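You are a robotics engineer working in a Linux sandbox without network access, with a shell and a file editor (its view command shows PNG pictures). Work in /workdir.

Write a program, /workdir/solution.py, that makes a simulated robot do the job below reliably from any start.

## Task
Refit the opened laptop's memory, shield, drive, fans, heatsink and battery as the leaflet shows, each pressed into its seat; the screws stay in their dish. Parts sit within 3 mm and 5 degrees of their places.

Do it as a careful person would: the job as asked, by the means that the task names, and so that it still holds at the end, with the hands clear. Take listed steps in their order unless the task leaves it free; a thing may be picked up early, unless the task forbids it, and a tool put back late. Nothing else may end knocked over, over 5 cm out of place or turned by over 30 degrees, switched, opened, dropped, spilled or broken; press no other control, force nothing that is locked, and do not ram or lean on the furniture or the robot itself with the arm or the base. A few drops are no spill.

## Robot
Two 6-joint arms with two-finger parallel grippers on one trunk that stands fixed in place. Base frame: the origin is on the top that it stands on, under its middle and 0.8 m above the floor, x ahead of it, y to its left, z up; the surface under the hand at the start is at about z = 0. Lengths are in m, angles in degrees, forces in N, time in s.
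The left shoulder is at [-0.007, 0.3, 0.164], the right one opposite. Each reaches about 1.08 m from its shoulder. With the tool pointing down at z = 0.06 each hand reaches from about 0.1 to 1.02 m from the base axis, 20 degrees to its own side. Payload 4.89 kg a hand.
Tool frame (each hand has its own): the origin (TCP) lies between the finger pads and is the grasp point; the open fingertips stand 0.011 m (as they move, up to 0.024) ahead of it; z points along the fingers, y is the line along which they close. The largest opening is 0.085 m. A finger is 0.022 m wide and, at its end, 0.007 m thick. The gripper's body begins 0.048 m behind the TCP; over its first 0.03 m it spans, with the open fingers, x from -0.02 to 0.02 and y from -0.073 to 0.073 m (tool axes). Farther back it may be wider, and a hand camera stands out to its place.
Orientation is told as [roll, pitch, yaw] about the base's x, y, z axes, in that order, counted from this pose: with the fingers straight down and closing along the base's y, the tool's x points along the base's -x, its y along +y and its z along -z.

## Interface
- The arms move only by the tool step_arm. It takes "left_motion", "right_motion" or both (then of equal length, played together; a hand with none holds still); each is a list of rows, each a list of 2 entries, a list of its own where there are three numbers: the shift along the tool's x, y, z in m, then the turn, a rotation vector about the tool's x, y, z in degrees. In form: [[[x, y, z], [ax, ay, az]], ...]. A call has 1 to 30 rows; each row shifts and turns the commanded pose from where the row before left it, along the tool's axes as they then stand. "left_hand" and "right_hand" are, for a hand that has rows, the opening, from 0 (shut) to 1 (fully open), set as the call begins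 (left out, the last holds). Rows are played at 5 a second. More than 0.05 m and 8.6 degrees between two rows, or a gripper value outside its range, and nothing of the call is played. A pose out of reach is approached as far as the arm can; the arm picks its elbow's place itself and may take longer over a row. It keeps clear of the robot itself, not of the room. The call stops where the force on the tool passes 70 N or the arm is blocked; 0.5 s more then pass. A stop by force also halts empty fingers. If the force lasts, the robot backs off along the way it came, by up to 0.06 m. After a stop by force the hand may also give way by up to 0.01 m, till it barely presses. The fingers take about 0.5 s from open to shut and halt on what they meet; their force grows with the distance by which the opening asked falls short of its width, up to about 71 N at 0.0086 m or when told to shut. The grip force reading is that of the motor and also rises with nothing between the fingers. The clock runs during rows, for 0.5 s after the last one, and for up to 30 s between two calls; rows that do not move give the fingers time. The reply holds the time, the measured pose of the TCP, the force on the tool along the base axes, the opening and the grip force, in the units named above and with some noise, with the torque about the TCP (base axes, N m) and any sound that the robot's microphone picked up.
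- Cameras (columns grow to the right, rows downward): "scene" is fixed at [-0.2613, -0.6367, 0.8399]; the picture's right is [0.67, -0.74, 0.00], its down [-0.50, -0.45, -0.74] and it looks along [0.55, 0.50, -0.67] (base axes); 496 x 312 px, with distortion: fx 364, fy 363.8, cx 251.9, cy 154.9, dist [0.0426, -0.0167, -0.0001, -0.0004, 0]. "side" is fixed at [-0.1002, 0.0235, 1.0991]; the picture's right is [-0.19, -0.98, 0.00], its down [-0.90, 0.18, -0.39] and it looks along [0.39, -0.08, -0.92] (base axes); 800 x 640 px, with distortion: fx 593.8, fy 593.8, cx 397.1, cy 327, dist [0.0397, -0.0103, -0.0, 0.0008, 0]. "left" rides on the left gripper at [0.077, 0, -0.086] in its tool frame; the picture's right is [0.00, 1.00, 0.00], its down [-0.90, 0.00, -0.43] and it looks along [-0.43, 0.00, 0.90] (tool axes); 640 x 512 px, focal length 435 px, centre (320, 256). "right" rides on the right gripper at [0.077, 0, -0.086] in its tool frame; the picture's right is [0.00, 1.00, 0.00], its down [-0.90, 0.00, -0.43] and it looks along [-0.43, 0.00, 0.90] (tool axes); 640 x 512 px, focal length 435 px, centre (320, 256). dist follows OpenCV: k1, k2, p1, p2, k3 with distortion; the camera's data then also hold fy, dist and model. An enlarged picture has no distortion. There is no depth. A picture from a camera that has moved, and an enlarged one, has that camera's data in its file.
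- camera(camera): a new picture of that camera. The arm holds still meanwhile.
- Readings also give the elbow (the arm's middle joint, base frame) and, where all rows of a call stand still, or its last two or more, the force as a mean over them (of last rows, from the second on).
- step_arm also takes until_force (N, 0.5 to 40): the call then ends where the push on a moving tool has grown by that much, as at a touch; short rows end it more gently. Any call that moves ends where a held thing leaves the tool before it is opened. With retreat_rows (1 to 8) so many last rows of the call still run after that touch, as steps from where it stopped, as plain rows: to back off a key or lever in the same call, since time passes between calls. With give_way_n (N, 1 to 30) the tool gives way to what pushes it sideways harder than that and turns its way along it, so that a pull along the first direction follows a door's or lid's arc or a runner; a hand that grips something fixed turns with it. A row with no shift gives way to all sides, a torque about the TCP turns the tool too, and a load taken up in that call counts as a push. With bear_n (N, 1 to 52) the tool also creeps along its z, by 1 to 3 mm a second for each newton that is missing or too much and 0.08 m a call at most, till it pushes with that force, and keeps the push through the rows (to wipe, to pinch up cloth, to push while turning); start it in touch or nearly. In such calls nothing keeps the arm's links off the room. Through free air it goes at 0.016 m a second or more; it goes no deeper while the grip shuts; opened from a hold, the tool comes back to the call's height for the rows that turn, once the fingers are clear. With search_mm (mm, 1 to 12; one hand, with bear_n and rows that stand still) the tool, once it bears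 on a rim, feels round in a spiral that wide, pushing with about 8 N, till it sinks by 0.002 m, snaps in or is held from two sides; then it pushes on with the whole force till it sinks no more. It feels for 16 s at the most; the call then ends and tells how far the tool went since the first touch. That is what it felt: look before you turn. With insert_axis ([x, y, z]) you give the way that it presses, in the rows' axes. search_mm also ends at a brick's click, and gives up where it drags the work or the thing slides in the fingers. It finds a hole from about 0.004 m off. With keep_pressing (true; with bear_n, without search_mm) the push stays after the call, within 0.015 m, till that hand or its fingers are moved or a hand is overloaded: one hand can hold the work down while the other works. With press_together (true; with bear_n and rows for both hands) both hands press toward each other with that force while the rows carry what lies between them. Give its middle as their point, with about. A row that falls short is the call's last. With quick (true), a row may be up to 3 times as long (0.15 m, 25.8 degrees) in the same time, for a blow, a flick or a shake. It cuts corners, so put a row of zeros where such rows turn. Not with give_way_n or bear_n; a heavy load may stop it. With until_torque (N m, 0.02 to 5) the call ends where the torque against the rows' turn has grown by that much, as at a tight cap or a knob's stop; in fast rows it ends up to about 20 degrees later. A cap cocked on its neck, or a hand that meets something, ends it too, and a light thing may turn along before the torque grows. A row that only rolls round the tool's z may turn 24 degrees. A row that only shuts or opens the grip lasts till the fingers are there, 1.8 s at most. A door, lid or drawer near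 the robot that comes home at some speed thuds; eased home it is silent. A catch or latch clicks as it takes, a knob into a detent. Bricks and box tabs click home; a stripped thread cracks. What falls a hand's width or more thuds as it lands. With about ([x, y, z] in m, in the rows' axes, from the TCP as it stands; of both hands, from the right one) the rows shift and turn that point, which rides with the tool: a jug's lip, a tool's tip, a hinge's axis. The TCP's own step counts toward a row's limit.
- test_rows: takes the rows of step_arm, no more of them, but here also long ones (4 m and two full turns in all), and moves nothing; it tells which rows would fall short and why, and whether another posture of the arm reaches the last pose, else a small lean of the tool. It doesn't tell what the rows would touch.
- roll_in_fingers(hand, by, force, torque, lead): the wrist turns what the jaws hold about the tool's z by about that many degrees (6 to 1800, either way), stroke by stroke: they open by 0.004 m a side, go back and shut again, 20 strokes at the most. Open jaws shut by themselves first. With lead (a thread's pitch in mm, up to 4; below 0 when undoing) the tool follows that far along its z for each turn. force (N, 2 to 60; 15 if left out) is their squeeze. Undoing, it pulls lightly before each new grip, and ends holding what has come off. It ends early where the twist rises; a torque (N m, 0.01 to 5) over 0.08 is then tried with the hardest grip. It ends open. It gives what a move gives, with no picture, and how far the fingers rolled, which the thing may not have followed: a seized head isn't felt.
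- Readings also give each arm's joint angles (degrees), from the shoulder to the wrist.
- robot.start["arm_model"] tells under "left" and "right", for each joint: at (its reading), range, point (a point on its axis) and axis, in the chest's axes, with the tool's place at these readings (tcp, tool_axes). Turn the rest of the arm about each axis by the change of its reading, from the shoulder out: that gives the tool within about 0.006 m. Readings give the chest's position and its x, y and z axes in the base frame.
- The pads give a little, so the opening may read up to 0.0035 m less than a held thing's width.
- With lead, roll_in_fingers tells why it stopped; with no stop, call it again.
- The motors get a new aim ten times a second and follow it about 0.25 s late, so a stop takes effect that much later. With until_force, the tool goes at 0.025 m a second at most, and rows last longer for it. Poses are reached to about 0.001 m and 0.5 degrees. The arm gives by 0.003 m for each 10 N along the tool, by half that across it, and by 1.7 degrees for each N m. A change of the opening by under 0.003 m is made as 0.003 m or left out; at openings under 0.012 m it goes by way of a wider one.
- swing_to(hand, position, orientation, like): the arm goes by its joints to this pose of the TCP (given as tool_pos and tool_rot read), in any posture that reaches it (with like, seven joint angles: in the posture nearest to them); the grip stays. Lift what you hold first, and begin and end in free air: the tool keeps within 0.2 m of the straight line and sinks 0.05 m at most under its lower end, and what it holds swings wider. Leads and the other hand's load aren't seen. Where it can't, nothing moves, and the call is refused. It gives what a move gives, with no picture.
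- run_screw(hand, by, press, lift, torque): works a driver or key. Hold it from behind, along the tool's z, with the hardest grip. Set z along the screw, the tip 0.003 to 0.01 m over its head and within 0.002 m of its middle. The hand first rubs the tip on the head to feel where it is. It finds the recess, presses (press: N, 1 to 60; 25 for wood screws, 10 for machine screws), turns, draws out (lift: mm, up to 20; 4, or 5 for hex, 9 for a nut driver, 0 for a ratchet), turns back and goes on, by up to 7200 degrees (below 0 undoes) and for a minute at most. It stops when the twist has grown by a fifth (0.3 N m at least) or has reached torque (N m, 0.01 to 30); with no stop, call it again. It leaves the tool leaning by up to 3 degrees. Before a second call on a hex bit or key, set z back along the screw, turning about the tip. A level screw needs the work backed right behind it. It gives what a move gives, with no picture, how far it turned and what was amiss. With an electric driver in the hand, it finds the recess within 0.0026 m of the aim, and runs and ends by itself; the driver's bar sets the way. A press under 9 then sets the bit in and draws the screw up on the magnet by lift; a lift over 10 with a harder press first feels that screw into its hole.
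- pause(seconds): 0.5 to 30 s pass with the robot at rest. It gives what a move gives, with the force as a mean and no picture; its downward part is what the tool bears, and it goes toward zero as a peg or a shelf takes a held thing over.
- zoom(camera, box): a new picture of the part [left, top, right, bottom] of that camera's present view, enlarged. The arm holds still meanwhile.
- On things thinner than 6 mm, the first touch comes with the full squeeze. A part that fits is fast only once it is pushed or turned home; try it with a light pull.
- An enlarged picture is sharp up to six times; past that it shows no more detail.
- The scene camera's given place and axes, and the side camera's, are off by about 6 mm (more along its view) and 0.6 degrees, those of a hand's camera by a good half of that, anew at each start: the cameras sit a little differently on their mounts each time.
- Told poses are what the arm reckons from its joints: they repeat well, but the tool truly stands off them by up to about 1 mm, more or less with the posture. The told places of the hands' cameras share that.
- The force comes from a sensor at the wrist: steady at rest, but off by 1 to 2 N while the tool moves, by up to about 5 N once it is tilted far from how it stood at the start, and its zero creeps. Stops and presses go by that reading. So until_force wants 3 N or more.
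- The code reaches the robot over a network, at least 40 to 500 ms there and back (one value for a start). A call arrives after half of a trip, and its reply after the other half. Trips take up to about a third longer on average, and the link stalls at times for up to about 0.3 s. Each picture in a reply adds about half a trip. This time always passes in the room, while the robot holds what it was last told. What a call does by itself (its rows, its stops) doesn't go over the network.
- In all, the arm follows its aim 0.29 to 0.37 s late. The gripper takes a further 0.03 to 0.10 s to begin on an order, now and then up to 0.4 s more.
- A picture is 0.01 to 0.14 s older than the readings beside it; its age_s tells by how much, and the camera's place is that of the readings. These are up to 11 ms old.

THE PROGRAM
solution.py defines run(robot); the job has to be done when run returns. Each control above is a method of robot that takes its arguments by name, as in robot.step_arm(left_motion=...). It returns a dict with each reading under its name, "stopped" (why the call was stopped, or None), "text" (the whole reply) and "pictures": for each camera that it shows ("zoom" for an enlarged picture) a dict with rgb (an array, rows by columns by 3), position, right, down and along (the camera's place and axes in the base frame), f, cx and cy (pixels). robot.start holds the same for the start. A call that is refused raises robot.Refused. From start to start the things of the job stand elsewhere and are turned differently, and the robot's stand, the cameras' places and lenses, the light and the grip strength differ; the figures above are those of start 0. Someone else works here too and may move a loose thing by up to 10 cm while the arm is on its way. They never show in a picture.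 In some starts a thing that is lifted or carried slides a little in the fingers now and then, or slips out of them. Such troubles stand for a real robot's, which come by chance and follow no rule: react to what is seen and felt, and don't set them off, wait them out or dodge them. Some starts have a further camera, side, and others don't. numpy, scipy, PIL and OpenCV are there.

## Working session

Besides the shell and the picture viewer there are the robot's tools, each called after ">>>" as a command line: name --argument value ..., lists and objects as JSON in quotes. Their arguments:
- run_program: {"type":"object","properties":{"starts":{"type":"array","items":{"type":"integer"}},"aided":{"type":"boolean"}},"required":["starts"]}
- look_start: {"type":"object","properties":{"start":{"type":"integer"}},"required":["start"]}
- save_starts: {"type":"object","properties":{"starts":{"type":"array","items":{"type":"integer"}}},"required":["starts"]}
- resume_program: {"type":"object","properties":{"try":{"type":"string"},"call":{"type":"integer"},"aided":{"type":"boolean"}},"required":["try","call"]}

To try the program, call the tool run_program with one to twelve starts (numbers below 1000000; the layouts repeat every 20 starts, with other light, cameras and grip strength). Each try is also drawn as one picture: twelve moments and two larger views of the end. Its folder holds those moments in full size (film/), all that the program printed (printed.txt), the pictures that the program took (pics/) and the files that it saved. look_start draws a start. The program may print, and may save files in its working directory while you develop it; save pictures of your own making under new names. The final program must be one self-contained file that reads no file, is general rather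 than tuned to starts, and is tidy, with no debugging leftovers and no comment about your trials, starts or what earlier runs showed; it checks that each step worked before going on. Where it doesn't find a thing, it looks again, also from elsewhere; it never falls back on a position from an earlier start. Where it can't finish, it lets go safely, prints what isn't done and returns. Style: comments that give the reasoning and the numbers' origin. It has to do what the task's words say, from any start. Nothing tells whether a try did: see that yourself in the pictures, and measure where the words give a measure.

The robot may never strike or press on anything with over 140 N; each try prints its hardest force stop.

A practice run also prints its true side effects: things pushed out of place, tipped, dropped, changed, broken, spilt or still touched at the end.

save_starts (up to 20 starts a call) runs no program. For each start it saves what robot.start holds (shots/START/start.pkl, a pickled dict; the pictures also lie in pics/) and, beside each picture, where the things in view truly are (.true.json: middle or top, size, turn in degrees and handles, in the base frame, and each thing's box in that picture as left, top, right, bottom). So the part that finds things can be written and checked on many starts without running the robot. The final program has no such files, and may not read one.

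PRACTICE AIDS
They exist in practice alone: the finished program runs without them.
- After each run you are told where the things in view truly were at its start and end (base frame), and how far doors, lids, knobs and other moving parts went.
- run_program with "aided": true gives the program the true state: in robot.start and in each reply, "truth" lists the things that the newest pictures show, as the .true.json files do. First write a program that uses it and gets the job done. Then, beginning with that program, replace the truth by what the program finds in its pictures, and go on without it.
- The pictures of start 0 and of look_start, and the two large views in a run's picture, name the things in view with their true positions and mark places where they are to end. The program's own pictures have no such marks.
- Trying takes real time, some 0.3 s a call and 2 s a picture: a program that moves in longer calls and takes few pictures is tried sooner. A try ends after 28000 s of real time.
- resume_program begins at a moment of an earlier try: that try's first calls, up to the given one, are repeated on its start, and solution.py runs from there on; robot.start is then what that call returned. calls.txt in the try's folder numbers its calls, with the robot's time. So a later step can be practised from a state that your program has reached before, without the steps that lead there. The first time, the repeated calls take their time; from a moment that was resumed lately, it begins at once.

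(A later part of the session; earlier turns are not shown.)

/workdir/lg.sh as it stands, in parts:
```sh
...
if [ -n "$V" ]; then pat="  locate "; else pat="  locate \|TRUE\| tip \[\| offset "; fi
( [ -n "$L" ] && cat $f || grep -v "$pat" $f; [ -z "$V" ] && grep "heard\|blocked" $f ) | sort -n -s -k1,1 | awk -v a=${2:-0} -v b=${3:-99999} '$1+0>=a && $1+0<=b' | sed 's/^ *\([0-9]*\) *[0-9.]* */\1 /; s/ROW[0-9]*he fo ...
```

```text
truly, at the start (base frame, m): memory module middle [0.228, 0.127, 0.016], turned -91.0 degrees; memory shield middle [0.163, 0.129, 0.013], turned -91.0 degrees; teal ssd middle [0.194, 0.033, 0.016], turned -1.0 degrees; brown cooling fan middle [0.189, 0.325, 0.018], turned -91.0 degrees; black cooling fan middle [0.19, 0.235, 0.018], turned -91.0 degrees; heatsink middle [0.337, 0.186, 0.016], turned -91.0 degrees; laptop battery middle [0.474, -0.43, 0.005], turned -90.0 degrees; touchpad ribbon cable middle [0.338, -0.276, 0.009], turned to -0.0 degrees (shut 0.0, open 50.0); touchpad connector latch middle [0.314, -0.276, 0.012], turned to -0.0 degrees (shut 0.0, open 90.0); audio board ribbon cable middle [0.325, -0.217, 0.01], turned to -0.0 degrees (shut 0.0, open 50.0); keyboard ribbon cable middle [0.338, -0.314, 0.009], turned to -0.0 degrees (shut 0.0, open 50.0); audio board connector latch middle [0.314, -0.218, 0.012], turned to -0.0 degrees (shut 0.0, open 90.0); keyboard connector latch middle [0.314, -0.314, 0.012], turned to -0.0 degrees (shut 0.0, open 90.0); backlight ribbon cable middle [0.326, -0.339, 0.01], turned to -0.0 degrees (shut 0.0, open 50.0); backlight connector latch middle [0.315, -0.339, 0.012], turned to -0.0 degrees (shut 0.0, open 90.0); sensor ribbon cable middle [0.327, -0.35, 0.01], turned to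 -0.0 degrees (shut 0.0, open 50.0)
truly, at the end (base frame, m): memory module middle [0.227, -0.269, 0.012], turned -89.0 degrees; memory shield middle [0.224, -0.269, 0.012], turned -90.0 degrees; teal ssd middle [0.189, -0.303, 0.012], turned -90.0 degrees; brown cooling fan middle [0.271, -0.182, 0.011], turned -89.0 degrees; black cooling fan middle [0.274, -0.408, 0.011], turned -89.0 degrees; heatsink middle [0.262, -0.3, 0.012], turned -90.0 degrees; laptop battery middle [0.359, -0.302, 0.013], turned -90.0 degrees; keyboard ribbon cable middle [0.338, -0.314, 0.009], turned to 0.0 degrees (shut 0.0, open 50.0); touchpad ribbon cable middle [0.338, -0.276, 0.009], turned to -0.0 degrees (shut 0.0, open 50.0); keyboard connector latch middle [0.314, -0.314, 0.012], turned to -0.0 degrees (shut 0.0, open 90.0); backlight ribbon cable middle [0.326, -0.339, 0.01], turned to -0.0 degrees (shut 0.0, open 50.0); touchpad connector latch middle [0.314, -0.276, 0.012], turned to -0.0 degrees (shut 0.0, open 90.0); backlight connector latch middle [0.315, -0.339, 0.012], turned to -0.0 degrees (shut 0.0, open 90.0); sensor ribbon cable middle [0.327, -0.35, 0.01], turned to -0.0 degrees (shut 0.0, open 50.0); sensor connector latch middle [0.315, -0.35, 0.012], turned to -0.0 degrees (shut 0.0, open 90.0); laptop lid middle [0.299, -0.3, 0.003], turned to -0.0 degrees (shut 0.0, open 135.0)
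truly, parts that move: touchpad ribbon cable turns from 0 (shut) to 50 (open) degrees: -0 at the start, -0 to -0 on the way, -0 at the end; touchpad connector latch turns from 0 (shut) to 90 (open) degrees: -0 at the start, -0 to -0 on the way, -0 at the end; audio board ribbon cable turns from 0 (shut) to 50 (open) degrees: -0 at the start, -0 to -0 on the way, -0 at the end; keyboard ribbon cable turns from 0 (shut) to 50 (open) degrees: -0 at the start, -0 to -0 on the way, 0 at the end; audio board connector latch turns from 0 (shut) to 90 (open) degrees: -0 at the start, -0 to -0 on the way, -0 at the end; keyboard connector latch turns from 0 (shut) to 90 (open) degrees: -0 at the start, -0 to -0 on the way, -0 at the end; backlight ribbon cable turns from 0 (shut) to 50 (open) degrees: -0 at the start, -0 to -0 on the way, -0 at the end; backlight connector latch turns from 0 (shut) to 90 (open) degrees: -0 at the start, -0 to -0 on the way, -0 at the end
real 1169 s; 0 troubles; ssssspsss 7 seated

start 25: the program ran to its end; ended at 901 s after 433 calls; force stops 0; side effects: none; picture: runs/083_start25/film.png
truly, at the start (base frame, m): memory module middle [0.235, 0.12, 0.016], turned -90.0 degrees; memory shield middle [0.17, 0.12, 0.013], turned -90.0 degrees; teal ssd middle [0.203, 0.025, 0.016], turned 0.0 degrees; brown cooling fan middle [0.191, 0.317, 0.018], turned -90.0 degrees; black cooling fan middle [0.195, 0.227, 0.018], turned -90.0 degrees; heatsink middle [0.342, 0.181, 0.016], turned -90.0 degrees; laptop battery middle [0.474, -0.43, 0.005], turned -90.0 degrees; bit magnetiser middle [0.435, -0.021, 0.01], turned -90.0 degrees; red screwdriver middle [0.33, -0.062, 0.007], turned 98.0 degrees; laptop leaflet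 middle [0.581, -0.044, 0.133], turned -89.0 degrees; laptop parts rest middle [0.265, 0.175, 0.008], turned -90.0 degrees; white antenna lead middle [0.271, -0.104, 0.005], turned to 0.0 degrees (shut 0.0, open 150.0); touchpad ribbon cable middle [0.338, -0.276, 0.009], turned to -0.0 degrees (shut 0.0, open 50.0); audio board ribbon cable middle [0.325, -0.217, 0.01], turned to -0.0 degrees (shut 0.0, open 50.0); touchpad connector latch middle [0.314, -0.276, 0.012], turned to -0.0 degrees (shut 0.0, open 90.0); audio board connector latch middle [0.314, -0.218, 0.012], turned to -0.0 degrees (shut 0.0, open 90.0)
truly, at the end (base frame, m): memory module middle [0.227, -0.269, 0.012], turned -90.0 degrees; memory shield middle [0.224, -0.269, 0.012], turned -90.0 degrees; teal ssd middle [0.189, -0.303, 0.012], turned -90.0 degrees; brown cooling fan middle [0.271, -0.183, 0.011], turned -89.0 degrees; black cooling fan middle [0.274, -0.408, 0.011], turned -89.0 degrees; heatsink middle [0.262, -0.301, 0.012], turned -90.0 degrees; laptop battery middle [0.359, -0.302, 0.013], turned -90.0 degrees; keyboard ribbon cable middle [0.338, -0.314, 0.009], turned to -0.0 degrees (shut 0.0, open 50.0); touchpad ribbon cable middle [0.338, -0.276, 0.009], turned to -0.0 degrees (shut 0.0, open 50.0); keyboard connector latch middle [0.315, -0.314, 0.012], turned to -0.0 degrees (shut 0.0, open 90.0); backlight ribbon cable middle [0.326, -0.339, 0.01], turned to -0.0 degrees (shut 0.0, open 50.0); touchpad connector latch middle [0.314, -0.276, 0.012], turned to -0.0 degrees (shut 0.0, open 90.0); backlight connector latch middle [0.315, -0.339, 0.012], turned to -0.0 degrees (shut 0.0, open 90.0); sensor ribbon cable middle [0.327, -0.35, 0.01], turned to -0.0 degrees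 (shut 0.0, open 50.0); laptop lid middle [0.299, -0.3, 0.003], turned to -0.0 degrees (shut 0.0, open 135.0); usb board ribbon cable middle [0.331, -0.38, 0.009], turned to 0.0 degrees (shut 0.0, open 50.0)
truly, parts that move: white antenna lead turns from 0 (shut) to 150 (open) degrees: 0 at the start, 0 to 0 on the way, 0 at the end; touchpad ribbon cable turns from 0 (shut) to 50 (open) degrees: -0 at the start, -0 to -0 on the way, -0 at the end; audio board ribbon cable turns from 0 (shut) to 50 (open) degrees: -0 at the start, -0 to -0 on the way, -0 at the end; touchpad connector latch turns from 0 (shut) to 90 (open) degrees: -0 at the start, -0 to -0 on the way, -0 at the end; audio board connector latch turns from 0 (shut) to 90 (open) degrees: -0 at the start, -0 to -0 on the way, -0 at the end; right fan wheel turns from 0 (shut) to 360 (open) degrees: -0 at the start, -1.8 to -0 on the way, -1 at the end; keyboard connector latch turns from 0 (shut) to 90 (open) degrees: -0 at the start, -0 to -0 on the way, -0 at the end; keyboard ribbon cable turns from 0 (shut) to 50 (open) degrees: -0 at the start, -0 to -0 on the way, -0 at the end
real 1126 s; 0 troubles; ssssspsss 7 seated

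start 26: the program ran to its end; ended at 968 s after 469 calls; force stops 0; side effects: none; picture: runs/083_start26/film.png
truly, at the start (base frame, m): memory module middle [0.235, 0.12, 0.016], turned -90.0 degrees; memory shield middle [0.17, 0.12, 0.013], turned -90.0 degrees; teal ssd middle [0.203, 0.025, 0.016], turned 0.0 degrees; brown cooling fan middle [0.191, 0.317, 0.018], turned -90.0 degrees; black cooling fan middle [0.195, 0.227, 0.018], turned -90.0 degrees; heatsink middle [0.342, 0.181, 0.016], turned -90.0 degrees; laptop battery middle [0.547, -0.435, 0.003], turned 95.0 degrees; red antenna lead middle [0.362, -0.503, 0.045], turned to 150.0 degrees (shut 0.0, open 150.0); usb board ribbon cable middle [0.331, -0.38, 0.009], turned to -0.0 degrees (shut 0.0, open 50.0); usb board connector latch middle [0.314, -0.379, 0.012], turned to -0.0 degrees (shut 0.0, open 90.0); sensor ribbon cable middle [0.327, -0.35, 0.01], turned to -0.0 degrees (shut 0.0, open 50.0); backlight ribbon cable middle [0.326, -0.339, 0.01], turned to -0.0 degrees (shut 0.0, open 50.0); keyboard ribbon cable middle [0.338, -0.314, 0.009], turned to -0.0 degrees (shut 0.0, open 50.0); keyboard connector latch middle [0.314, -0.314, 0.012], turned to -0.0 degrees (shut 0.0, open 90.0); touchpad ribbon cable middle [0.337, -0.276, 0.009], turned to -0.0 degrees (shut 0.0, open 50.0); laptop lid middle [0.299, -0.3, 0.003], turned to -0.0 degrees (shut 0.0, open 135.0)
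truly, at the end (base frame, m): memory module middle [0.227, -0.269, 0.012], turned -89.0 degrees; memory shield middle [0.224, -0.269, 0.012], turned -89.0 degrees; teal ssd middle [0.189, -0.303, 0.012], turned -90.0 degrees; brown cooling fan middle [0.271, -0.183, 0.011], turned -89.0 degrees; black cooling fan middle [0.274, -0.408, 0.011], turned -90.0 degrees; heatsink middle [0.262, -0.3, 0.012], turned -90.0 degrees; laptop battery middle [0.359, -0.302, 0.013], turned -90.0 degrees; keyboard ribbon cable middle [0.338, -0.314, 0.009], turned to 0.0 degrees (shut 0.0, open 50.0); touchpad ribbon cable middle [0.337, -0.276, 0.009], turned to -0.0 degrees (shut 0.0, open 50.0); keyboard connector latch middle [0.314, -0.314, 0.012], turned to -0.0 degrees (shut 0.0, open 90.0); backlight ribbon cable middle [0.326, -0.339, 0.01], turned to -0.0 degrees (shut 0.0, open 50.0); touchpad connector latch middle [0.314, -0.276, 0.012], turned to -0.0 degrees (shut 0.0, open 90.0); backlight connector latch middle [0.315, -0.339, 0.012], turned to -0.0 degrees (shut 0.0, open 90.0); sensor ribbon cable middle [0.327, -0.35, 0.01], turned to -0.0 degrees (shut 0.0, open 50.0); sensor connector latch middle [0.315, -0.35, 0.012], turned to -0.0 degrees (shut 0.0, open 90.0); laptop lid middle [0.299, -0.3, 0.003], turned to -0.0 degrees (shut 0.0, open 135.0)
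truly, parts that move: red antenna lead turns from 0 (shut) to 150 (open) degrees: 150 at the start, 150 to 150 on the way, 150 at the end; usb board ribbon cable turns from 0 (shut) to 50 (open) degrees: -0 at the start, -0 to -0 on the way, -0 at the end; usb board connector latch turns from 0 (shut) to 90 (open) degrees: -0 at the start, -0 to -0 on the way, -0 at the end; sensor ribbon cable turns from 0 (shut) to 50 (open) degrees: -0 at the start, -0 to -0 on the way, -0 at the end; backlight ribbon cable turns from 0 (shut) to 50 (open) degrees: -0 at the start, -0 to -0 on the way, -0 at the end; keyboard ribbon cable turns from 0 (shut) to 50 (open) degrees: -0 at the start, -0 to -0 on the way, 0 at the end; keyboard connector latch turns from 0 (shut) to 90 (open) degrees: -0 at the start, -0 to -0 on the way, -0 at the end; touchpad ribbon cable turns from 0 (shut) to 50 (open) degrees: -0 at the start, -0 to -0 on the way, -0 at the end
real 1198 s; 0 troubles; sssssss 7 seated

start 27: the program ran to its end; ended at 900 s after 483 calls; force stops 0; side effects: none; picture: runs/083_start27/film.png
truly, at the start (base frame, m): memory module middle [0.235, 0.12, 0.016], turned -90.0 degrees; memory shield middle [0.17, 0.12, 0.013], turned -90.0 degrees; teal ssd middle [0.203, 0.025, 0.016], turned 0.0 degrees; brown cooling fan middle [0.191, 0.317, 0.018], turned -90.0 degrees; black cooling fan middle [0.195, 0.227, 0.018], turned -90.0 degrees; heatsink middle [0.342, 0.181, 0.016], turned -90.0 degrees; laptop battery middle [0.474, -0.43, 0.005], turned -90.0 degrees; bit magnetiser middle [0.435, -0.021, 0.01], turned -90.0 degrees; red screwdriver middle [0.33, -0.062, 0.007], turned 98.0 degrees; laptop leaflet middle [0.585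, -0.047, 0.133], turned -89.0 degrees; laptop parts rest middle [0.265, 0.175, 0.008], turned -90.0 degrees; white antenna lead middle [0.271, -0.104, 0.005], turned to 0.0 degrees (shut 0.0, open 150.0); right fan wheel middle [0.203, 0.22, 0.018], turned to -0.0 degrees (shut 0.0, open 360.0); red antenna lead middle [0.362, -0.503, 0.045], turned to 150.0 degrees (shut 0.0, open 150.0); audio board ribbon cable middle [0.325, -0.217, 0.01], turned to -0.0 degrees (shut 0.0, open 50.0); drive tester middle [0.59, -0.66, 0.012], turned -90.0 degrees
truly, at the end (base frame, m): memory module middle [0.227, -0.269, 0.012], turned -89.0 degrees; memory shield middle [0.224, -0.269, 0.012], turned -89.0 degrees; teal ssd middle [0.189, -0.303, 0.012], turned -90.0 degrees; brown cooling fan middle [0.271, -0.183, 0.011], turned -89.0 degrees; black cooling fan middle [0.274, -0.408, 0.011], turned -90.0 degrees; heatsink middle [0.262, -0.3, 0.012], turned -90.0 degrees; laptop battery middle [0.359, -0.302, 0.013], turned -90.0 degrees; keyboard ribbon cable middle [0.338, -0.314, 0.009], turned to 0.0 degrees (shut 0.0, open 50.0); touchpad ribbon cable middle [0.337, -0.276, 0.009], turned to -0.0 degrees (shut 0.0, open 50.0); keyboard connector latch middle [0.314, -0.314, 0.012], turned to -0.0 degrees (shut 0.0, open 90.0); backlight ribbon cable middle [0.326, -0.339, 0.01], turned to -0.0 degrees (shut 0.0, open 50.0); touchpad connector latch middle [0.314, -0.276, 0.012], turned to -0.0 degrees (shut 0.0, open 90.0); backlight connector latch middle [0.315, -0.339, 0.012], turned to -0.0 degrees (shut 0.0, open 90.0); sensor ribbon cable middle [0.327, -0.35, 0.01], turned to -0.0 degrees (shut 0.0, open 50.0); laptop lid middle [0.299, -0.3, 0.003], turned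 to -0.0 degrees (shut 0.0, open 135.0); usb board ribbon cable middle [0.331, -0.38, 0.009], turned to -0.0 degrees (shut 0.0, open 50.0)
truly, parts that move: white antenna lead turns from 0 (shut) to 150 (open) degrees: 0 at the start, 0 to 0 on the way, 0 at the end; right fan wheel turns from 0 (shut) to 360 (open) degrees: -0 at the start, -0.3 to 0.2 on the way, 0.2 at the end; red antenna lead turns from 0 (shut) to 150 (open) degrees: 150 at the start, 150 to 150 on the way, 150 at the end; audio board ribbon cable turns from 0 (shut) to 50 (open) degrees: -0 at the start, -0 to -0 on the way, -0 at the end; left fan wheel turns from 0 (shut) to 360 (open) degrees: 0 at the start, -0.1 to 0 on the way, -0.1 at the end; tweezers leg turns from 0 (shut) to 3 (open) degrees: -0 at the start, -0 to -0 on the way, -0 at the end; usb board connector latch turns from 0 (shut) to 90 (open) degrees: -0 at the start, -0 to -0 on the way, -0 at the end; touchpad ribbon cable turns from 0 (shut) to 50 (open) degrees: -0 at the start, -0 to -0 on the way, -0 at the end
real 1152 s; 0 troubles; ssssspspsspss 7 seated

start 28: the program ran to its end; ended at 2382 s after 1397 calls; force stops 0; side effects: none; picture: runs/083_start28/film.png
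truly, at the start (base frame, m): memory module middle [0.229, 0.121, 0.016], turned -90.0 degrees; memory shield middle [0.163, 0.122, 0.013], turned -90.0 degrees; teal ssd middle [0.196, 0.026, 0.016], turned 0.0 degrees; brown cooling fan middle [0.186, 0.319, 0.018], turned -90.0 degrees; black cooling fan middle [0.189, 0.228, 0.018], turned -90.0 degrees; heatsink middle [0.336, 0.181, 0.016], turned -90.0 degrees; laptop battery middle [0.474, -0.43, 0.005], turned -90.0 degrees; red antenna lead middle [0.362, -0.503, 0.045], turned to 150.0 degrees (shut 0.0, open 150.0); bit magnetiser middle [0.435, -0.021, 0.01], turned -90.0 degrees; laptop leaflet middle [0.585, -0.059, 0.133], turned -90.0 degrees; red screwdriver middle [0.33, -0.062, 0.007], turned 98.0 degrees; laptop parts rest middle [0.259, 0.176, 0.008], turned -90.0 degrees; usb board ribbon cable middle [0.331, -0.38, 0.009], turned to -0.0 degrees (shut 0.0, open 50.0); sensor ribbon cable middle [0.327, -0.35, 0.01], turned to -0.0 degrees (shut 0.0, open 50.0); backlight ribbon cable middle [0.326, -0.339, 0.01], turned to -0.0 degrees (shut 0.0, open 50.0); keyboard ribbon cable middle [0.338, -0.314, 0.009], turned to -0.0 degrees (shut 0.0, open 50.0)
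truly, at the end (base frame, m): memory module middle [0.222, -0.189, 0.014], turned -95.0 degrees; memory shield middle [0.224, -0.27, 0.012], turned -89.0 degrees; teal ssd middle [0.189, -0.304, 0.012], turned -90.0 degrees; brown cooling fan middle [0.271, -0.183, 0.015], turned -90.0 degrees; black cooling fan middle [0.274, -0.409, 0.011], turned -90.0 degrees; heatsink middle [0.262, -0.301, 0.013], turned -90.0 degrees; laptop battery middle [0.474, -0.43, 0.005], turned -90.0 degrees; opened laptop middle [0.298, -0.301, 0.012], turned -90.0 degrees; laptop lid middle [0.299, -0.301, 0.003], turned to -0.0 degrees (shut 0.0, open 135.0); keyboard connector latch middle [0.315, -0.314, 0.012], turned to -0.0 degrees (shut 0.0, open 90.0); touchpad connector latch middle [0.314, -0.277, 0.012], turned to -0.0 degrees (shut 0.0, open 90.0); backlight connector latch middle [0.315, -0.34, 0.012], turned to -0.0 degrees (shut 0.0, open 90.0); sensor connector latch middle [0.315, -0.351, 0.012], turned to -0.0 degrees (shut 0.0, open 90.0); backlight ribbon cable middle [0.326, -0.34, 0.01], turned to -0.0 degrees (shut 0.0, open 50.0); keyboard ribbon cable middle [0.338, -0.315, 0.009], turned to -0.0 degrees (shut 0.0, open 50.0); touchpad ribbon cable middle [0.337, -0.277, 0.009], turned to -0.0 degrees (shut 0.0, open 50.0)
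truly, parts that move: red antenna lead turns from 0 (shut) to 150 (open) degrees: 150 at the start, 150 to 150 on the way, 150 at the end; usb board ribbon cable turns from 0 (shut) to 50 (open) degrees: -0 at the start, -0 to -0 on the way, -0 at the end; sensor ribbon cable turns from 0 (shut) to 50 (open) degrees: -0 at the start, -0 to -0 on the way, -0 at the end; backlight ribbon cable turns from 0 (shut) to 50 (open) degrees: -0 at the start, -0 to -0 on the way, -0 at the end; keyboard ribbon cable turns from 0 (shut) to 50 (open) degrees: -0 at the start, -0 to -0 on the way, -0 at the end; right fan wheel turns from 0 (shut) to 360 (open) degrees: -0 at the start, -1.3 to -0 on the way, -0.6 at the end; tweezers leg turns from 0 (shut) to 3 (open) degrees: -0 at the start, -0 to -0 on the way, -0 at the end; keyboard connector latch turns from 0 (shut) to 90 (open) degrees: -0 at the start, -0 to -0 on the way, -0 at the end
KeyError: <<run_path>.Part object at 0x7f58c678c980>

real 3290 s; 23 troubles; ssspsp 3 seated

start 30: the program ran to its end; ended at 1167 s after 654 calls; force stops 0; side effects: none; picture: runs/083_start30/film.png
truly, at the start (base frame, m): memory module middle [0.235, 0.12, 0.016], turned -90.0 degrees; memory shield middle [0.17, 0.12, 0.013], turned -90.0 degrees; teal ssd middle [0.203, 0.025, 0.016], turned 0.0 degrees; brown cooling fan middle [0.191, 0.317, 0.018], turned -90.0 degrees; black cooling fan middle [0.195, 0.227, 0.018], turned -90.0 degrees; heatsink middle [0.342, 0.181, 0.016], turned -90.0 degrees; laptop battery middle [0.474, -0.43, 0.005], turned -90.0 degrees; bit magnetiser middle [0.435, -0.021, 0.01], turned -90.0 degrees; red screwdriver middle [0.33, -0.062, 0.007], turned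 98.0 degrees; laptop parts rest middle [0.265, 0.175, 0.008], turned -90.0 degrees; keyboard ribbon cable middle [0.338, -0.314, 0.009], turned to -0.0 degrees (shut 0.0, open 50.0); backlight ribbon cable middle [0.326, -0.339, 0.01], turned to -0.0 degrees (shut 0.0, open 50.0); sensor ribbon cable middle [0.327, -0.35, 0.01], turned to -0.0 degrees (shut 0.0, open 50.0); touchpad ribbon cable middle [0.338, -0.276, 0.009], turned to -0.0 degrees (shut 0.0, open 50.0); usb board ribbon cable middle [0.331, -0.38, 0.009], turned to -0.0 degrees (shut 0.0, open 50.0); laptop leaflet middle [0.582, -0.061, 0.133], turned -91.0 degrees
truly, at the end (base frame, m): memory module middle [0.226, -0.269, 0.012], turned -89.0 degrees; memory shield middle [0.224, -0.269, 0.012], turned -90.0 degrees; teal ssd middle [0.189, -0.304, 0.012], turned -90.0 degrees; brown cooling fan middle [0.271, -0.182, 0.011], turned -90.0 degrees; black cooling fan middle [0.274, -0.408, 0.011], turned -89.0 degrees; heatsink middle [0.261, -0.3, 0.012], turned -90.0 degrees; laptop battery middle [0.359, -0.302, 0.013], turned -90.0 degrees; keyboard ribbon cable middle [0.338, -0.314, 0.009], turned to 0.0 degrees (shut 0.0, open 50.0); touchpad ribbon cable middle [0.337, -0.276, 0.009], turned to 0.0 degrees (shut 0.0, open 50.0); keyboard connector latch middle [0.314, -0.314, 0.012], turned to -0.0 degrees (shut 0.0, open 90.0); backlight ribbon cable middle [0.326, -0.339, 0.01], turned to -0.0 degrees (shut 0.0, open 50.0); touchpad connector latch middle [0.314, -0.276, 0.012], turned to -0.0 degrees (shut 0.0, open 90.0); backlight connector latch middle [0.315, -0.339, 0.012], turned to -0.0 degrees (shut 0.0, open 90.0); sensor ribbon cable middle [0.327, -0.35, 0.01], turned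 to -0.0 degrees (shut 0.0, open 50.0); laptop lid middle [0.299, -0.3, 0.003], turned to -0.0 degrees (shut 0.0, open 135.0); usb board ribbon cable middle [0.331, -0.38, 0.009], turned to 0.0 degrees (shut 0.0, open 50.0)
truly, parts that move: keyboard ribbon cable turns from 0 (shut) to 50 (open) degrees: -0 at the start, -0 to -0 on the way, 0 at the end; backlight ribbon cable turns from 0 (shut) to 50 (open) degrees: -0 at the start, -0 to -0 on the way, -0 at the end; sensor ribbon cable turns from 0 (shut) to 50 (open) degrees: -0 at the start, -0 to -0 on the way, -0 at the end; touchpad ribbon cable turns from 0 (shut) to 50 (open) degrees: -0 at the start, -0 to -0 on the way, 0 at the end; usb board ribbon cable turns from 0 (shut) to 50 (open) degrees: -0 at the start, -0 to -0 on the way, 0 at the end; right fan wheel turns from 0 (shut) to 360 (open) degrees: -0 at the start, -1.2 to -0 on the way, -0.1 at the end; keyboard connector latch turns from 0 (shut) to 90 (open) degrees: -0 at the start, -0 to -0 on the way, -0 at the end; red antenna lead turns from 0 (shut) to 150 (open) degrees: 150 at the start, 150 to 150 on the way, 150 at the end
real 1607 s; 0 troubles; ssssspspspsspss 7 seated

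start 32: the program ran to its end; ended at 1217 s after 678 calls; force stops 0; side effects: none; picture: runs/083_start32/film.png
truly, at the start (base frame, m): memory module middle [0.281, 0.48, 0.016], turned -89.0 degrees; memory shield middle [0.216, 0.479, 0.013], turned -89.0 degrees; teal ssd middle [0.251, 0.385, 0.016], turned 1.0 degrees; brown cooling fan middle [0.233, 0.677, 0.018], turned -89.0 degrees; black cooling fan middle [0.239, 0.586, 0.018], turned -89.0 degrees; heatsink middle [0.387, 0.543, 0.016], turned -89.0 degrees; laptop battery middle [0.524, -0.08, 0.005], turned -90.0 degrees; keyboard connector latch middle [0.365, 0.036, 0.012], turned to -0.0 degrees (shut 0.0, open 90.0); backlight connector latch middle [0.365, 0.011, 0.012], turned to -0.0 degrees (shut 0.0, open 90.0); keyboard ribbon cable middle [0.388, 0.036, 0.009], turned to -0.0 degrees (shut 0.0, open 50.0); backlight ribbon cable middle [0.376, 0.011, 0.01], turned to -0.0 degrees (shut 0.0, open 50.0); sensor ribbon cable middle [0.377, 0.0, 0.01], turned to -0.0 degrees (shut 0.0, open 50.0); touchpad connector latch middle [0.364, 0.074, 0.012], turned to -0.0 degrees (shut 0.0, open 90.0); usb board connector latch middle [0.364, -0.029, 0.012], turned to -0.0 degrees (shut 0.0, open 90.0); touchpad ribbon cable middle [0.388, 0.073, 0.009], turned to -0.0 degrees (shut 0.0, open 50.0); usb board ribbon cable middle [0.381, -0.03, 0.009], turned to -0.0 degrees (shut 0.0, open 50.0)
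truly, at the end (base frame, m): memory module middle [0.277, 0.081, 0.012], turned -90.0 degrees; memory shield middle [0.274, 0.081, 0.012], turned -89.0 degrees; teal ssd middle [0.239, 0.046, 0.012], turned -90.0 degrees; brown cooling fan middle [0.321, 0.167, 0.011], turned -91.0 degrees; black cooling fan middle [0.324, -0.058, 0.011], turned -90.0 degrees; heatsink middle [0.312, 0.05, 0.012], turned -90.0 degrees; laptop battery middle [0.409, 0.048, 0.013], turned -90.0 degrees; keyboard ribbon cable middle [0.388, 0.036, 0.009], turned to -0.0 degrees (shut 0.0, open 50.0); touchpad ribbon cable middle [0.388, 0.073, 0.009], turned to -0.0 degrees (shut 0.0, open 50.0); keyboard connector latch middle [0.365, 0.036, 0.012], turned to -0.0 degrees (shut 0.0, open 90.0); backlight ribbon cable middle [0.376, 0.01, 0.01], turned to -0.0 degrees (shut 0.0, open 50.0); touchpad connector latch middle [0.364, 0.073, 0.012], turned to -0.0 degrees (shut 0.0, open 90.0); backlight connector latch middle [0.365, 0.01, 0.012], turned to -0.0 degrees (shut 0.0, open 90.0); sensor ribbon cable middle [0.377, 0.0, 0.01], turned to -0.0 degrees (shut 0.0, open 50.0); laptop lid middle [0.349, 0.05, 0.003], turned to -0.0 degrees (shut 0.0, open 135.0); usb board ribbon cable middle [0.381, -0.03, 0.009], turned to -0.0 degrees (shut 0.0, open 50.0)
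truly, parts that move: keyboard connector latch turns from 0 (shut) to 90 (open) degrees: -0 at the start, -0 to -0 on the way, -0 at the end; backlight connector latch turns from 0 (shut) to 90 (open) degrees: -0 at the start, -0 to -0 on the way, -0 at the end; keyboard ribbon cable turns from 0 (shut) to 50 (open) degrees: -0 at the start, -0 to -0 on the way, -0 at the end; backlight ribbon cable turns from 0 (shut) to 50 (open) degrees: -0 at the start, -0 to -0 on the way, -0 at the end; sensor ribbon cable turns from 0 (shut) to 50 (open) degrees: -0 at the start, -0 to -0 on the way, -0 at the end; touchpad connector latch turns from 0 (shut) to 90 (open) degrees: -0 at the start, -0 to -0 on the way, -0 at the end; usb board connector latch turns from 0 (shut) to 90 (open) degrees: -0 at the start, -0 to -0 on the way, -0 at the end; touchpad ribbon cable turns from 0 (shut) to 50 (open) degrees: -0 at the start, -0 to -0 on the way, -0 at the end
real 1753 s; 1 troubles; ssssspspsss 7 seated

start 33: the program ran to its end; ended at 1316 s after 665 calls; force stops 0; side effects: none; picture: runs/083_start33/film.png
truly, at the start (base frame, m): memory module middle [0.235, 0.12, 0.016], turned -90.0 degrees; memory shield middle [0.17, 0.12, 0.013], turned -90.0 degrees; teal ssd middle [0.203, 0.025, 0.016], turned 0.0 degrees; brown cooling fan middle [0.191, 0.317, 0.018], turned -90.0 degrees; black cooling fan middle [0.195, 0.227, 0.018], turned -90.0 degrees; heatsink middle [0.342, 0.181, 0.016], turned -90.0 degrees; laptop battery middle [0.474, -0.43, 0.005], turned -90.0 degrees; laptop leaflet middle [0.576, -0.043, 0.133], turned -90.0 degrees; bit magnetiser middle [0.435, -0.021, 0.01], turned -90.0 degrees; red screwdriver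 middle [0.33, -0.062, 0.007], turned 98.0 degrees; red antenna lead middle [0.362, -0.503, 0.045], turned to 150.0 degrees (shut 0.0, open 150.0); laptop parts rest middle [0.265, 0.175, 0.008], turned -90.0 degrees; white antenna lead middle [0.271, -0.104, 0.005], turned to 0.0 degrees (shut 0.0, open 150.0); usb board ribbon cable middle [0.331, -0.38, 0.009], turned to -0.0 degrees (shut 0.0, open 50.0); sensor ribbon cable middle [0.327, -0.35, 0.01], turned to -0.0 degrees (shut 0.0, open 50.0); backlight ribbon cable middle [0.326, -0.339, 0.01], turned to -0.0 degrees (shut 0.0, open 50.0)
truly, at the end (base frame, m): memory module middle [0.227, -0.27, 0.012], turned -90.0 degrees; memory shield middle [0.224, -0.27, 0.012], turned -89.0 degrees; teal ssd middle [0.189, -0.305, 0.012], turned -90.0 degrees; brown cooling fan middle [0.271, -0.183, 0.011], turned -91.0 degrees; black cooling fan middle [0.274, -0.409, 0.011], turned -90.0 degrees; heatsink middle [0.262, -0.301, 0.012], turned -90.0 degrees; laptop battery middle [0.359, -0.303, 0.013], turned -90.0 degrees; keyboard ribbon cable middle [0.338, -0.315, 0.009], turned to 0.0 degrees (shut 0.0, open 50.0); touchpad ribbon cable middle [0.337, -0.277, 0.009], turned to -0.0 degrees (shut 0.0, open 50.0); keyboard connector latch middle [0.314, -0.315, 0.012], turned to -0.0 degrees (shut 0.0, open 90.0); backlight ribbon cable middle [0.326, -0.34, 0.01], turned to -0.0 degrees (shut 0.0, open 50.0); touchpad connector latch middle [0.314, -0.277, 0.012], turned to -0.0 degrees (shut 0.0, open 90.0); backlight connector latch middle [0.315, -0.34, 0.012], turned to -0.0 degrees (shut 0.0, open 90.0); sensor ribbon cable middle [0.327, -0.351, 0.01], turned to -0.0 degrees (shut 0.0, open 50.0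); laptop lid middle [0.299, -0.301, 0.003], turned to -0.0 degrees (shut 0.0, open 135.0); usb board ribbon cable middle [0.331, -0.381, 0.009], turned to -0.0 degrees (shut 0.0, open 50.0)
truly, parts that move: red antenna lead turns from 0 (shut) to 150 (open) degrees: 150 at the start, 150 to 150 on the way, 150 at the end; white antenna lead turns from 0 (shut) to 150 (open) degrees: 0 at the start, 0 to 0 on the way, 0 at the end; usb board ribbon cable turns from 0 (shut) to 50 (open) degrees: -0 at the start, -0 to -0 on the way, -0 at the end; sensor ribbon cable turns from 0 (shut) to 50 (open) degrees: -0 at the start, -0 to -0 on the way, -0 at the end; backlight ribbon cable turns from 0 (shut) to 50 (open) degrees: -0 at the start, -0 to -0 on the way, -0 at the end; right fan wheel turns from 0 (shut) to 360 (open) degrees: -0 at the start, -0.6 to -0 on the way, -0.6 at the end; tweezers leg turns from 0 (shut) to 3 (open) degrees: -0 at the start, -0 to -0 on the way, -0 at the end; left fan wheel turns from 0 (shut) to 360 (open) degrees: 0 at the start, -0.1 to 0.5 on the way, 0.5 at the end
real 1760 s; 0 troubles; ssssspspspsss 7 seated

start 38: the program ran to its end; ended at 1342 s after 735 calls; force stops 2, the hardest at 80 N; side effects: none; picture: runs/083_start38/film.png
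truly, at the start (base frame, m): memory module middle [0.227, 0.735, 0.016], turned -92.0 degrees; memory shield middle [0.161, 0.738, 0.013], turned -92.0 degrees; teal ssd middle [0.191, 0.642, 0.016], turned -2.0 degrees; brown cooling fan middle [0.19, 0.934, 0.018], turned -92.0 degrees; black cooling fan middle [0.19, 0.843, 0.018], turned -92.0 degrees; heatsink middle [0.336, 0.792, 0.016], turned -92.0 degrees; laptop battery middle [0.474, 0.17, 0.005], turned -90.0 degrees; red antenna lead middle [0.362, 0.097, 0.045], turned to 150.0 degrees (shut 0.0, open 150.0); laptop parts rest middle [0.259, 0.789, 0.008], turned -92.0 degrees; left fan wheel middle [0.202, 0.936, 0.018], turned to 0.0 degrees (shut 0.0, open 360.0); right fan wheel middle [0.198, 0.836, 0.018], turned to -0.0 degrees (shut 0.0, open 360.0); tweezers leg middle [0.313, 0.057, 0.004], turned to -0.0 degrees (shut 0.0, open 3.0); steel tweezers middle [0.323, 0.063, 0.005], turned -90.0 degrees; nylon spudger middle [0.38, -0.034, 0.003], turned 87.0 degrees; blue memory module middle [0.385, -0.13, 0.001], turned -95.0 degrees; usb board ribbon cable middle [0.331, 0.22, 0.009], turned to -0.0 degrees (shut 0.0, open 50.0)
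truly, at the end (base frame, m): memory module middle [0.227, 0.331, 0.012], turned -90.0 degrees; memory shield middle [0.224, 0.331, 0.012], turned -90.0 degrees; teal ssd middle [0.189, 0.297, 0.012], turned -90.0 degrees; brown cooling fan middle [0.271, 0.418, 0.011], turned -90.0 degrees; black cooling fan middle [0.274, 0.192, 0.011], turned -90.0 degrees; heatsink middle [0.272, 0.714, 0.016], turned -94.0 degrees; laptop battery middle [0.359, 0.298, 0.013], turned -90.0 degrees; keyboard ribbon cable middle [0.338, 0.286, 0.009], turned to 0.0 degrees (shut 0.0, open 50.0); touchpad ribbon cable middle [0.337, 0.324, 0.009], turned to -0.0 degrees (shut 0.0, open 50.0); keyboard connector latch middle [0.314, 0.286, 0.012], turned to -0.0 degrees (shut 0.0, open 90.0); touchpad connector latch middle [0.314, 0.324, 0.012], turned to -0.0 degrees (shut 0.0, open 90.0); backlight ribbon cable middle [0.326, 0.261, 0.01], turned to -0.0 degrees (shut 0.0, open 50.0); backlight connector latch middle [0.315, 0.261, 0.012], turned to -0.0 degrees (shut 0.0, open 90.0); sensor ribbon cable middle [0.327, 0.25, 0.01], turned to -0.0 degrees (shut 0.0, open 50.0); sensor connector latch middle [0.315, 0.25, 0.012], turned to -0.0 degrees (shut 0.0, open 90.0); laptop lid middle [0.299, 0.3, 0.003], turned to -0.0 degrees (shut 0.0, open 135.0)
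truly, parts that move: red antenna lead turns from 0 (shut) to 150 (open) degrees: 150 at the start, 150 to 150 on the way, 150 at the end; left fan wheel turns from 0 (shut) to 360 (open) degrees: 0 at the start, -0.3 to 0 on the way, -0.3 at the end; right fan wheel turns from 0 (shut) to 360 (open) degrees: -0 at the start, -0.5 to 0.5 on the way, 0.5 at the end; tweezers leg turns from 0 (shut) to 3 (open) degrees: -0 at the start, -0 to -0 on the way, -0 at the end; usb board ribbon cable turns from 0 (shut) to 50 (open) degrees: -0 at the start, -0 to -0 on the way, 0 at the end; syringe plunger slides from 0 (shut) to 30 (open) mm: 0 at the start, 0 to 0 on the way, 0 at the end; usb board connector latch turns from 0 (shut) to 90 (open) degrees: -0 at the start, -0 to -0 on the way, -0 at the end; spray pump head slides from 0 (shut) to 6 (open) mm: -0 at the start, -0 to -0 on the way, -0 at the end
real 1578 s; 22 troubles; ssssss 6 seated
```

```bash
cd /workdir; cp -r src src_bak_2030; for s in 21 28 38; do echo "=== $s"; f=runs/083_start$s/log.txt; n=$(grep -m1 '!!!!' $f | awk '{print $1}'); grep -v "  spot\|locate LAPTOP" $f | awk -v a=$((n-14)) -v b=$((n+38)) '$1+0>=a && $1+0<=b' | sed 's/  */ /g; s/stopped in row//; s/{.until_force.: 3.5}/dn/' | cut -c1-165; done; grep '!!!!' runs/083_start32/log.txt
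```

```text
=== 21
 68 120.7 locate DRIVE [66, 68] (203.41 25.16 18.42 | 0.92 0.78 90.05) 0.87 moved (1.23 0.47 2.79 | 1.09 -0.09 0.08)
 68 120.7 INSPECT drive left (16.41 328.01 5.05 | 0.82 0.74 89.72)
 68 120.7 >> pick drive
 71 125.9 locate DRIVE [66, 68, 71] (203.70 25.16 17.41 | 0.21 0.91 90.12) 0.86 moved (-0.01 -0.31 -1.00 | -0.37 0.53 0.06)
 73 131.2 left dn tip [203.62 24.96 15.55] [-0.1, 0.2, 90.0] F [-0.2, -0.3, 0.1] w 0.0852 0.1 
 74 132.8 left {'left_hand': 0.908} tip [203.62 24.96 13.11] [-0.1, 0.2, 90.0] F [-0.3, -0.1, 0.2] w 0.0796 13.5 
 77 136.1 locate DRIVE [77] (204.54 24.71 52.10 | 0.09 0.62 91.20) 0.95 moved (-0.65 -0.84 -0.00 | -0.27 -0.11 1.08)
 77 136.1 >> place drive
 79 140.1 left {} tip [ 189.64 -114.02 46.2 ] [-0.5, -0.3, 51.8] F [-0.3, 0.6, 0.1] w 0.0772 0.1 [' 10 (lef the held thing left the tool; t']
 79 140.1 !!!! drive: the drive is not between the fingers
 80 141.4 left {'left_hand': 0.944} tip [ 189.53 -114.12 47.17] [-0.5, -0.3, 51.8] F [-0.5, 0.5, 0.0] w 0.08 0.1 
 85 149.7 locate DRIVE [83, 85] (179.93 -104.40 50.95 | -0.36 2.84 58.18) 0.33 moved (2.34 14.41 -0.45 | 0.91 2.59 5.20)
 85 149.7 locate DRIVE [83, 85] (196.79 -96.13 9.32 | -2.32 2.98 57.11) 0.47 moved (19.10 5.92 -5.68 | -0.72 3.56 4.13)
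 85 149.7 locate DRIVE [83, 85] (206.08 -98.75 2.24 | -0.00 0.06 57.49) 0.55 moved (22.60 -3.08 -2.76 | 0.02 0.05 4.49)
 89 157.1 locate DRIVE [87, 89] (190.56 -88.92 2.10 | 0.43 0.02 57.54) 0.96 moved (0.37 -1.22 -4.71 | 0.37 -0.18 0.21)
 89 157.1 INSPECT drive left (2.91 213.99 -11.20 | 0.35 -0.04 57.21)
 89 157.1 >> pick drive
 92 161.0 locate DRIVE [87, 89, 92] (190.49 -88.88 1.82 | 0.44 -0.33 57.56) 0.91 moved (-0.00 0.08 -0.28 | -0.15 -0.30 0.02)
 93 163.1 !!!! drive: the left hand did not arrive: out of reach
 94 164.5 left {'left_hand': 1.0} tip [192.52 -90.3 15.66] [-0.9, 0.1, 57.5] F [0.9, -2.2, 10.4] w 0.0859 4.6 
100 174.1 locate DRIVE [98, 100] (190.45 -89.00 2.45 | 0.27 0.15 57.50) 0.94 moved (-0.13 -0.03 0.63 | 0.29 0.00 -0.07)
100 174.1 INSPECT drive left (2.80 213.91 -10.86 | 0.19 0.09 57.16)
100 174.1 >> pick drive
103 178.0 locate DRIVE [98, 100, 103] (190.34 -88.92 1.90 | 0.30 -0.22 57.58) 0.89 moved (0.01 0.14 -0.55 | -0.14 -0.32 0.08)
109 186.1 left dn tip [192.06 -90.67 14.66] [-2.5, 0.2, 57.9] F [-0.8, 0.5, 1.6] w 0.0852 0.2 [' 4 (leftthe force on the tool changed by']
109 186.1 !!!! drive: the fingers find no room beside the drive
110 187.5 left {'left_hand': 1.0} tip [192.1 -90.61 15.15] [-2.0, 0.1, 57.8] F [-1.0, 0.0, 1.9] w 0.0852 0.6 
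116 197.1 locate DRIVE [114, 116] (190.45 -88.97 2.93 | 0.60 0.52 57.57) 0.96 moved (0.02 -0.12 1.04 | 0.74 0.16 -0.00)
116 197.1 INSPECT drive left (2.80 213.95 -10.37 | 0.52 0.45 57.24)
116 197.1 >> pick drive
=== 28
 20 42.0 locate MEMORY [18, 20] (228.39 121.76 16.59 | 0.08 -0.22 -0.52) 0.91 moved (0.44 0.19 0.59 | 0.08 -0.22 0.08)
 20 42.0 INSPECT memory left (3.02 389.95 4.50 | 0.08 -0.22 -0.61)
 20 42.0 >> pick memory
 23 45.8 locate MEMORY [18, 20, 23] (228.41 121.72 16.52 | 0.14 0.06 -0.50) 0.91 moved (0.02 -0.04 -0.06 | 0.06 0.29 0.02)
 26 52.3 left dn tip [228.52 121.65 15.08] [0.2, -0.1, -0.6] F [0.5, -0.2, 0.1] w 0.0766 0.0 
 27 54.0 left {'left_hand': 0.758} tip [228.43 121.63 12.16] [0.1, -0.1, -0.6] F [0.7, -0.3, 0.4] w 0.0673 16.0 
 30 57.3 locate MEMORY [30] (228.35 122.59 52.39 | 0.28 -0.18 -1.19) 0.84 moved (0.33 0.55 0.16 | 0.04 -0.24 -0.69)
 30 57.3 >> place memory
 32 63.2 left {} tip [ 224.34 -240.44 46.97] [0.2, 0.2, 0.4] F [1.0, 0.3, 0.0] w 0.0634 0.1 [' 19 (lef the held thing left the tool; t']
 32 63.2 !!!! memory: the memory is not between the fingers
 33 64.5 left {'left_hand': 0.781} tip [ 224.34 -240.27 47.67] [0.1, 0.2, 0.3] F [1.0, -0.1, 0.3] w 0.0663 0.0 
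 38 71.2 locate MEMORY [36, 38] (215.25 -227.30 44.77 | -0.49 0.38 0.14) 0.28 moved (-9.46 12.48 -7.81 | -0.49 0.38 0.33)
 38 71.2 locate MEMORY [36, 38] (225.36 -221.04 12.81 | 1.11 -0.14 0.49) 0.44 moved (0.62 18.77 -2.19 | 1.11 -0.13 0.68)
 38 71.2 locate MEMORY [36, 38] (225.89 -225.10 12.79 | 0.97 0.35 1.96) 0.35 moved (1.17 14.71 7.79 | 0.97 0.35 2.16)
 42 79.1 locate MEMORY [40, 42] (224.72 -194.35 13.60 | 2.57 0.31 2.05) 0.83 moved (-0.08 -0.15 0.11 | 2.57 0.27 0.20)
 42 79.1 INSPECT memory left (-1.15 73.84 1.51 | 2.57 0.31 1.96)
 42 79.1 >> pick memory
 45 82.9 locate MEMORY [40, 42, 45] (224.84 -194.36 12.93 | 2.73 0.01 2.09) 0.84 moved (0.12 -0.05 -0.67 | 0.16 -0.30 0.05)
 48 89.4 left dn tip [ 225.1 -194.35 12.1 ] [2.7, -0.1, 2.2] F [0.0, 0.0, 3.0] w 0.0766 0.7 
 49 91.0 left {'left_hand': 0.758} tip [ 225.2 -195.34 11.5 ] [2.5, -0.1, 2.2] F [-1.0, -2.3, 8.2] w 0.0653 4.2 
 51 94.4 !!!! memory: the memory is not between the fingers
 52 95.8 left {'left_hand': 0.793} tip [ 224.9 -195.04 51.99] [2.6, -0.1, 2.2] F [-0.1, -0.1, -0.8] w 0.0677 0.1 
 57 102.5 locate MEMORY [55, 57] (210.81 -196.95 45.51 | 1.18 0.13 -0.19) 0.24 moved (-13.93 -2.41 -7.22 | 1.18 0.11 -2.29)
 57 102.5 locate MEMORY [55, 57] (224.61 -191.42 13.15 | 2.46 -0.41 2.09) 0.84 moved (0.07 2.61 -1.85 | 2.46 -0.45 0.00)
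 57 102.5 INSPECT memory left (-1.26 76.77 1.06 | 2.46 -0.41 2.00)
 57 102.5 >> pick memory
 60 106.5 locate MEMORY [55, 57, 60] (224.72 -191.64 12.75 | 2.43 -0.30 2.07) 0.83 moved (0.10 -0.24 -0.39 | -0.03 0.11 -0.02)
 66 116.5 left dn tip [ 224.5 -191.89 12.59] [2.1, -0.5, 2.2] F [0.5, -0.1, 0.1] w 0.0766 0.1 
 67 118.0 left {'left_hand': 0.758} tip [ 225.07 -192.03 11.53] [1.5, -0.6, 2.2] F [0.3, -1.0, 6.2] w 0.0647 2.5 
 67 118.0 !!!! memory: the memory is not between the fingers
 68 119.7 left {'left_hand': 0.796} tip [ 225.06 -192.12 12.86] [1.3, -0.6, 2.1] F [0.8, -0.1, -0.1] w 0.0683 0.0 
=== 38
336 665.5 locate HEATSINK [334, 336] (335.54 791.76 18.76 | -0.74 0.53 -2.41) 0.91 moved (0.54 0.70 0.02 | -0.75 0.52 -0.01)
336 665.5 INSPECT heatsink left (72.17 491.57 4.10 | -0.78 0.55 -2.41)
336 665.5 >> pick heatsink
339 670.5 locate HEATSINK [334, 336, 339] (335.62 791.88 18.71 | -0.81 0.41 -2.37) 0.78 moved (0.08 0.13 -0.04 | -0.07 -0.13 0.05)
341 676.2 left dn tip [287.92 707.95 14.89] [0.0, -1.8, 88.4] F [0.2, 0.0, -0.2] w 0.0248 0.0 
342 677.7 left {'left_hand': 0.118} tip [288.31 708.06 14.74] [-0.2, -1.8, 87.9] F [-0.3, -0.4, 0.6] w 0.0156 55.0 
345 680.9 locate HEATSINK [345] (337.20 792.56 52.45 | -0.60 0.06 -2.96) 0.64 moved (1.68 0.05 -0.15 | 0.22 -0.34 -0.59)
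345 680.9 >> place heatsink
347 685.2 left {} tip [215.82 610.58 46.54] [-0.2, -2.8, 88.4] F [0.2, 0.5, -0.5] w 0.01 0.1 [' 6 (leftthe held thing left the tool; th']
347 685.2 !!!! heatsink: the heatsink is not between the fingers
348 686.5 left {'left_hand': 0.153} tip [215.92 610.6 46.53] [-0.2, -2.6, 88.4] F [0.0, 0.9, -0.6] w 0.0132 0.1 
353 695.8 locate HEATSINK [351, 353] (245.95 705.47 52.88 | -0.95 -0.48 -2.68) 0.12 moved (-18.56 9.96 1.01 | -0.94 -0.50 -0.22)
353 695.8 locate HEATSINK [351, 353] (259.38 714.75 18.95 | 1.78 1.76 -2.20) 0.21 moved (-5.54 19.81 3.95 | 1.74 1.80 0.26)
353 695.8 locate HEATSINK [351, 353] (259.90 715.40 16.62 | 2.39 0.34 -1.94) 0.19 moved (-5.05 20.48 11.62 | 2.38 0.40 0.52)
357 706.3 locate HEATSINK [355, 357] (260.08 742.75 18.51 | 1.06 0.15 -2.13) 0.83 moved (-0.03 0.23 0.23 | 1.05 0.17 0.05)
357 706.3 INSPECT heatsink left (-3.28 442.55 3.91 | 1.01 0.16 -2.13)
357 706.3 >> pick heatsink
360 711.2 locate HEATSINK [355, 357, 360] (260.17 742.93 18.47 | 0.94 0.06 -2.08) 0.72 moved (0.08 0.18 -0.05 | -0.11 -0.08 0.05)
362 716.8 left dn tip [212.94 658.68 15.31] [0.2, -2.1, 88.3] F [-0.5, 0.1, -0.1] w 0.0252 0.1 
363 718.2 left {'left_hand': 0.118} tip [212.88 659.01 14.75] [0.1, -1.9, 88.3] F [-0.1, 0.7, 0.4] w 0.0161 54.1 
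366 721.5 locate HEATSINK [366] (260.65 742.59 51.94 | 1.05 -0.24 -2.29) 0.63 moved (0.63 0.28 -0.01 | 0.11 -0.20 -0.20)
366 721.5 >> place heatsink
368 725.1 !!!! heatsink: the left hand did not arrive: out of reach
371 730.4 left dn tip [212.93 658.93 15.26] [0.0, -2.2, 88.2] F [-0.1, 0.5, -1.2] w 0.0161 54.3 [' 8 (leftthe force on the tool changed by']
372 731.9 left {'left_hand': 0.225} tip [212.93 658.83 15.32] [0.0, -2.2, 88.1] F [0.0, 0.4, -0.4] w 0.0187 0.0 
378 742.3 locate HEATSINK [376, 378] (260.56 742.92 18.17 | 1.02 -0.01 -2.48) 0.79 moved (0.38 0.00 -0.29 | 1.02 0.01 -0.39)
378 742.3 INSPECT heatsink left (-2.81 442.72 3.57 | 0.97 0.00 -2.47)
378 742.3 >> pick heatsink
381 747.5 locate HEATSINK [376, 378, 381] (260.62 743.14 18.21 | 0.89 -0.13 -2.42) 0.71 moved (0.05 0.22 0.04 | -0.12 -0.12 0.05)
385 755.3 left dn tip [213.28 659.18 15.09] [0.1, -2.1, 88.3] F [0.3, 0.5, -0.2] w 0.0248 0.2 
619 1116.0 !!!! battery: the battery is not where it was
```

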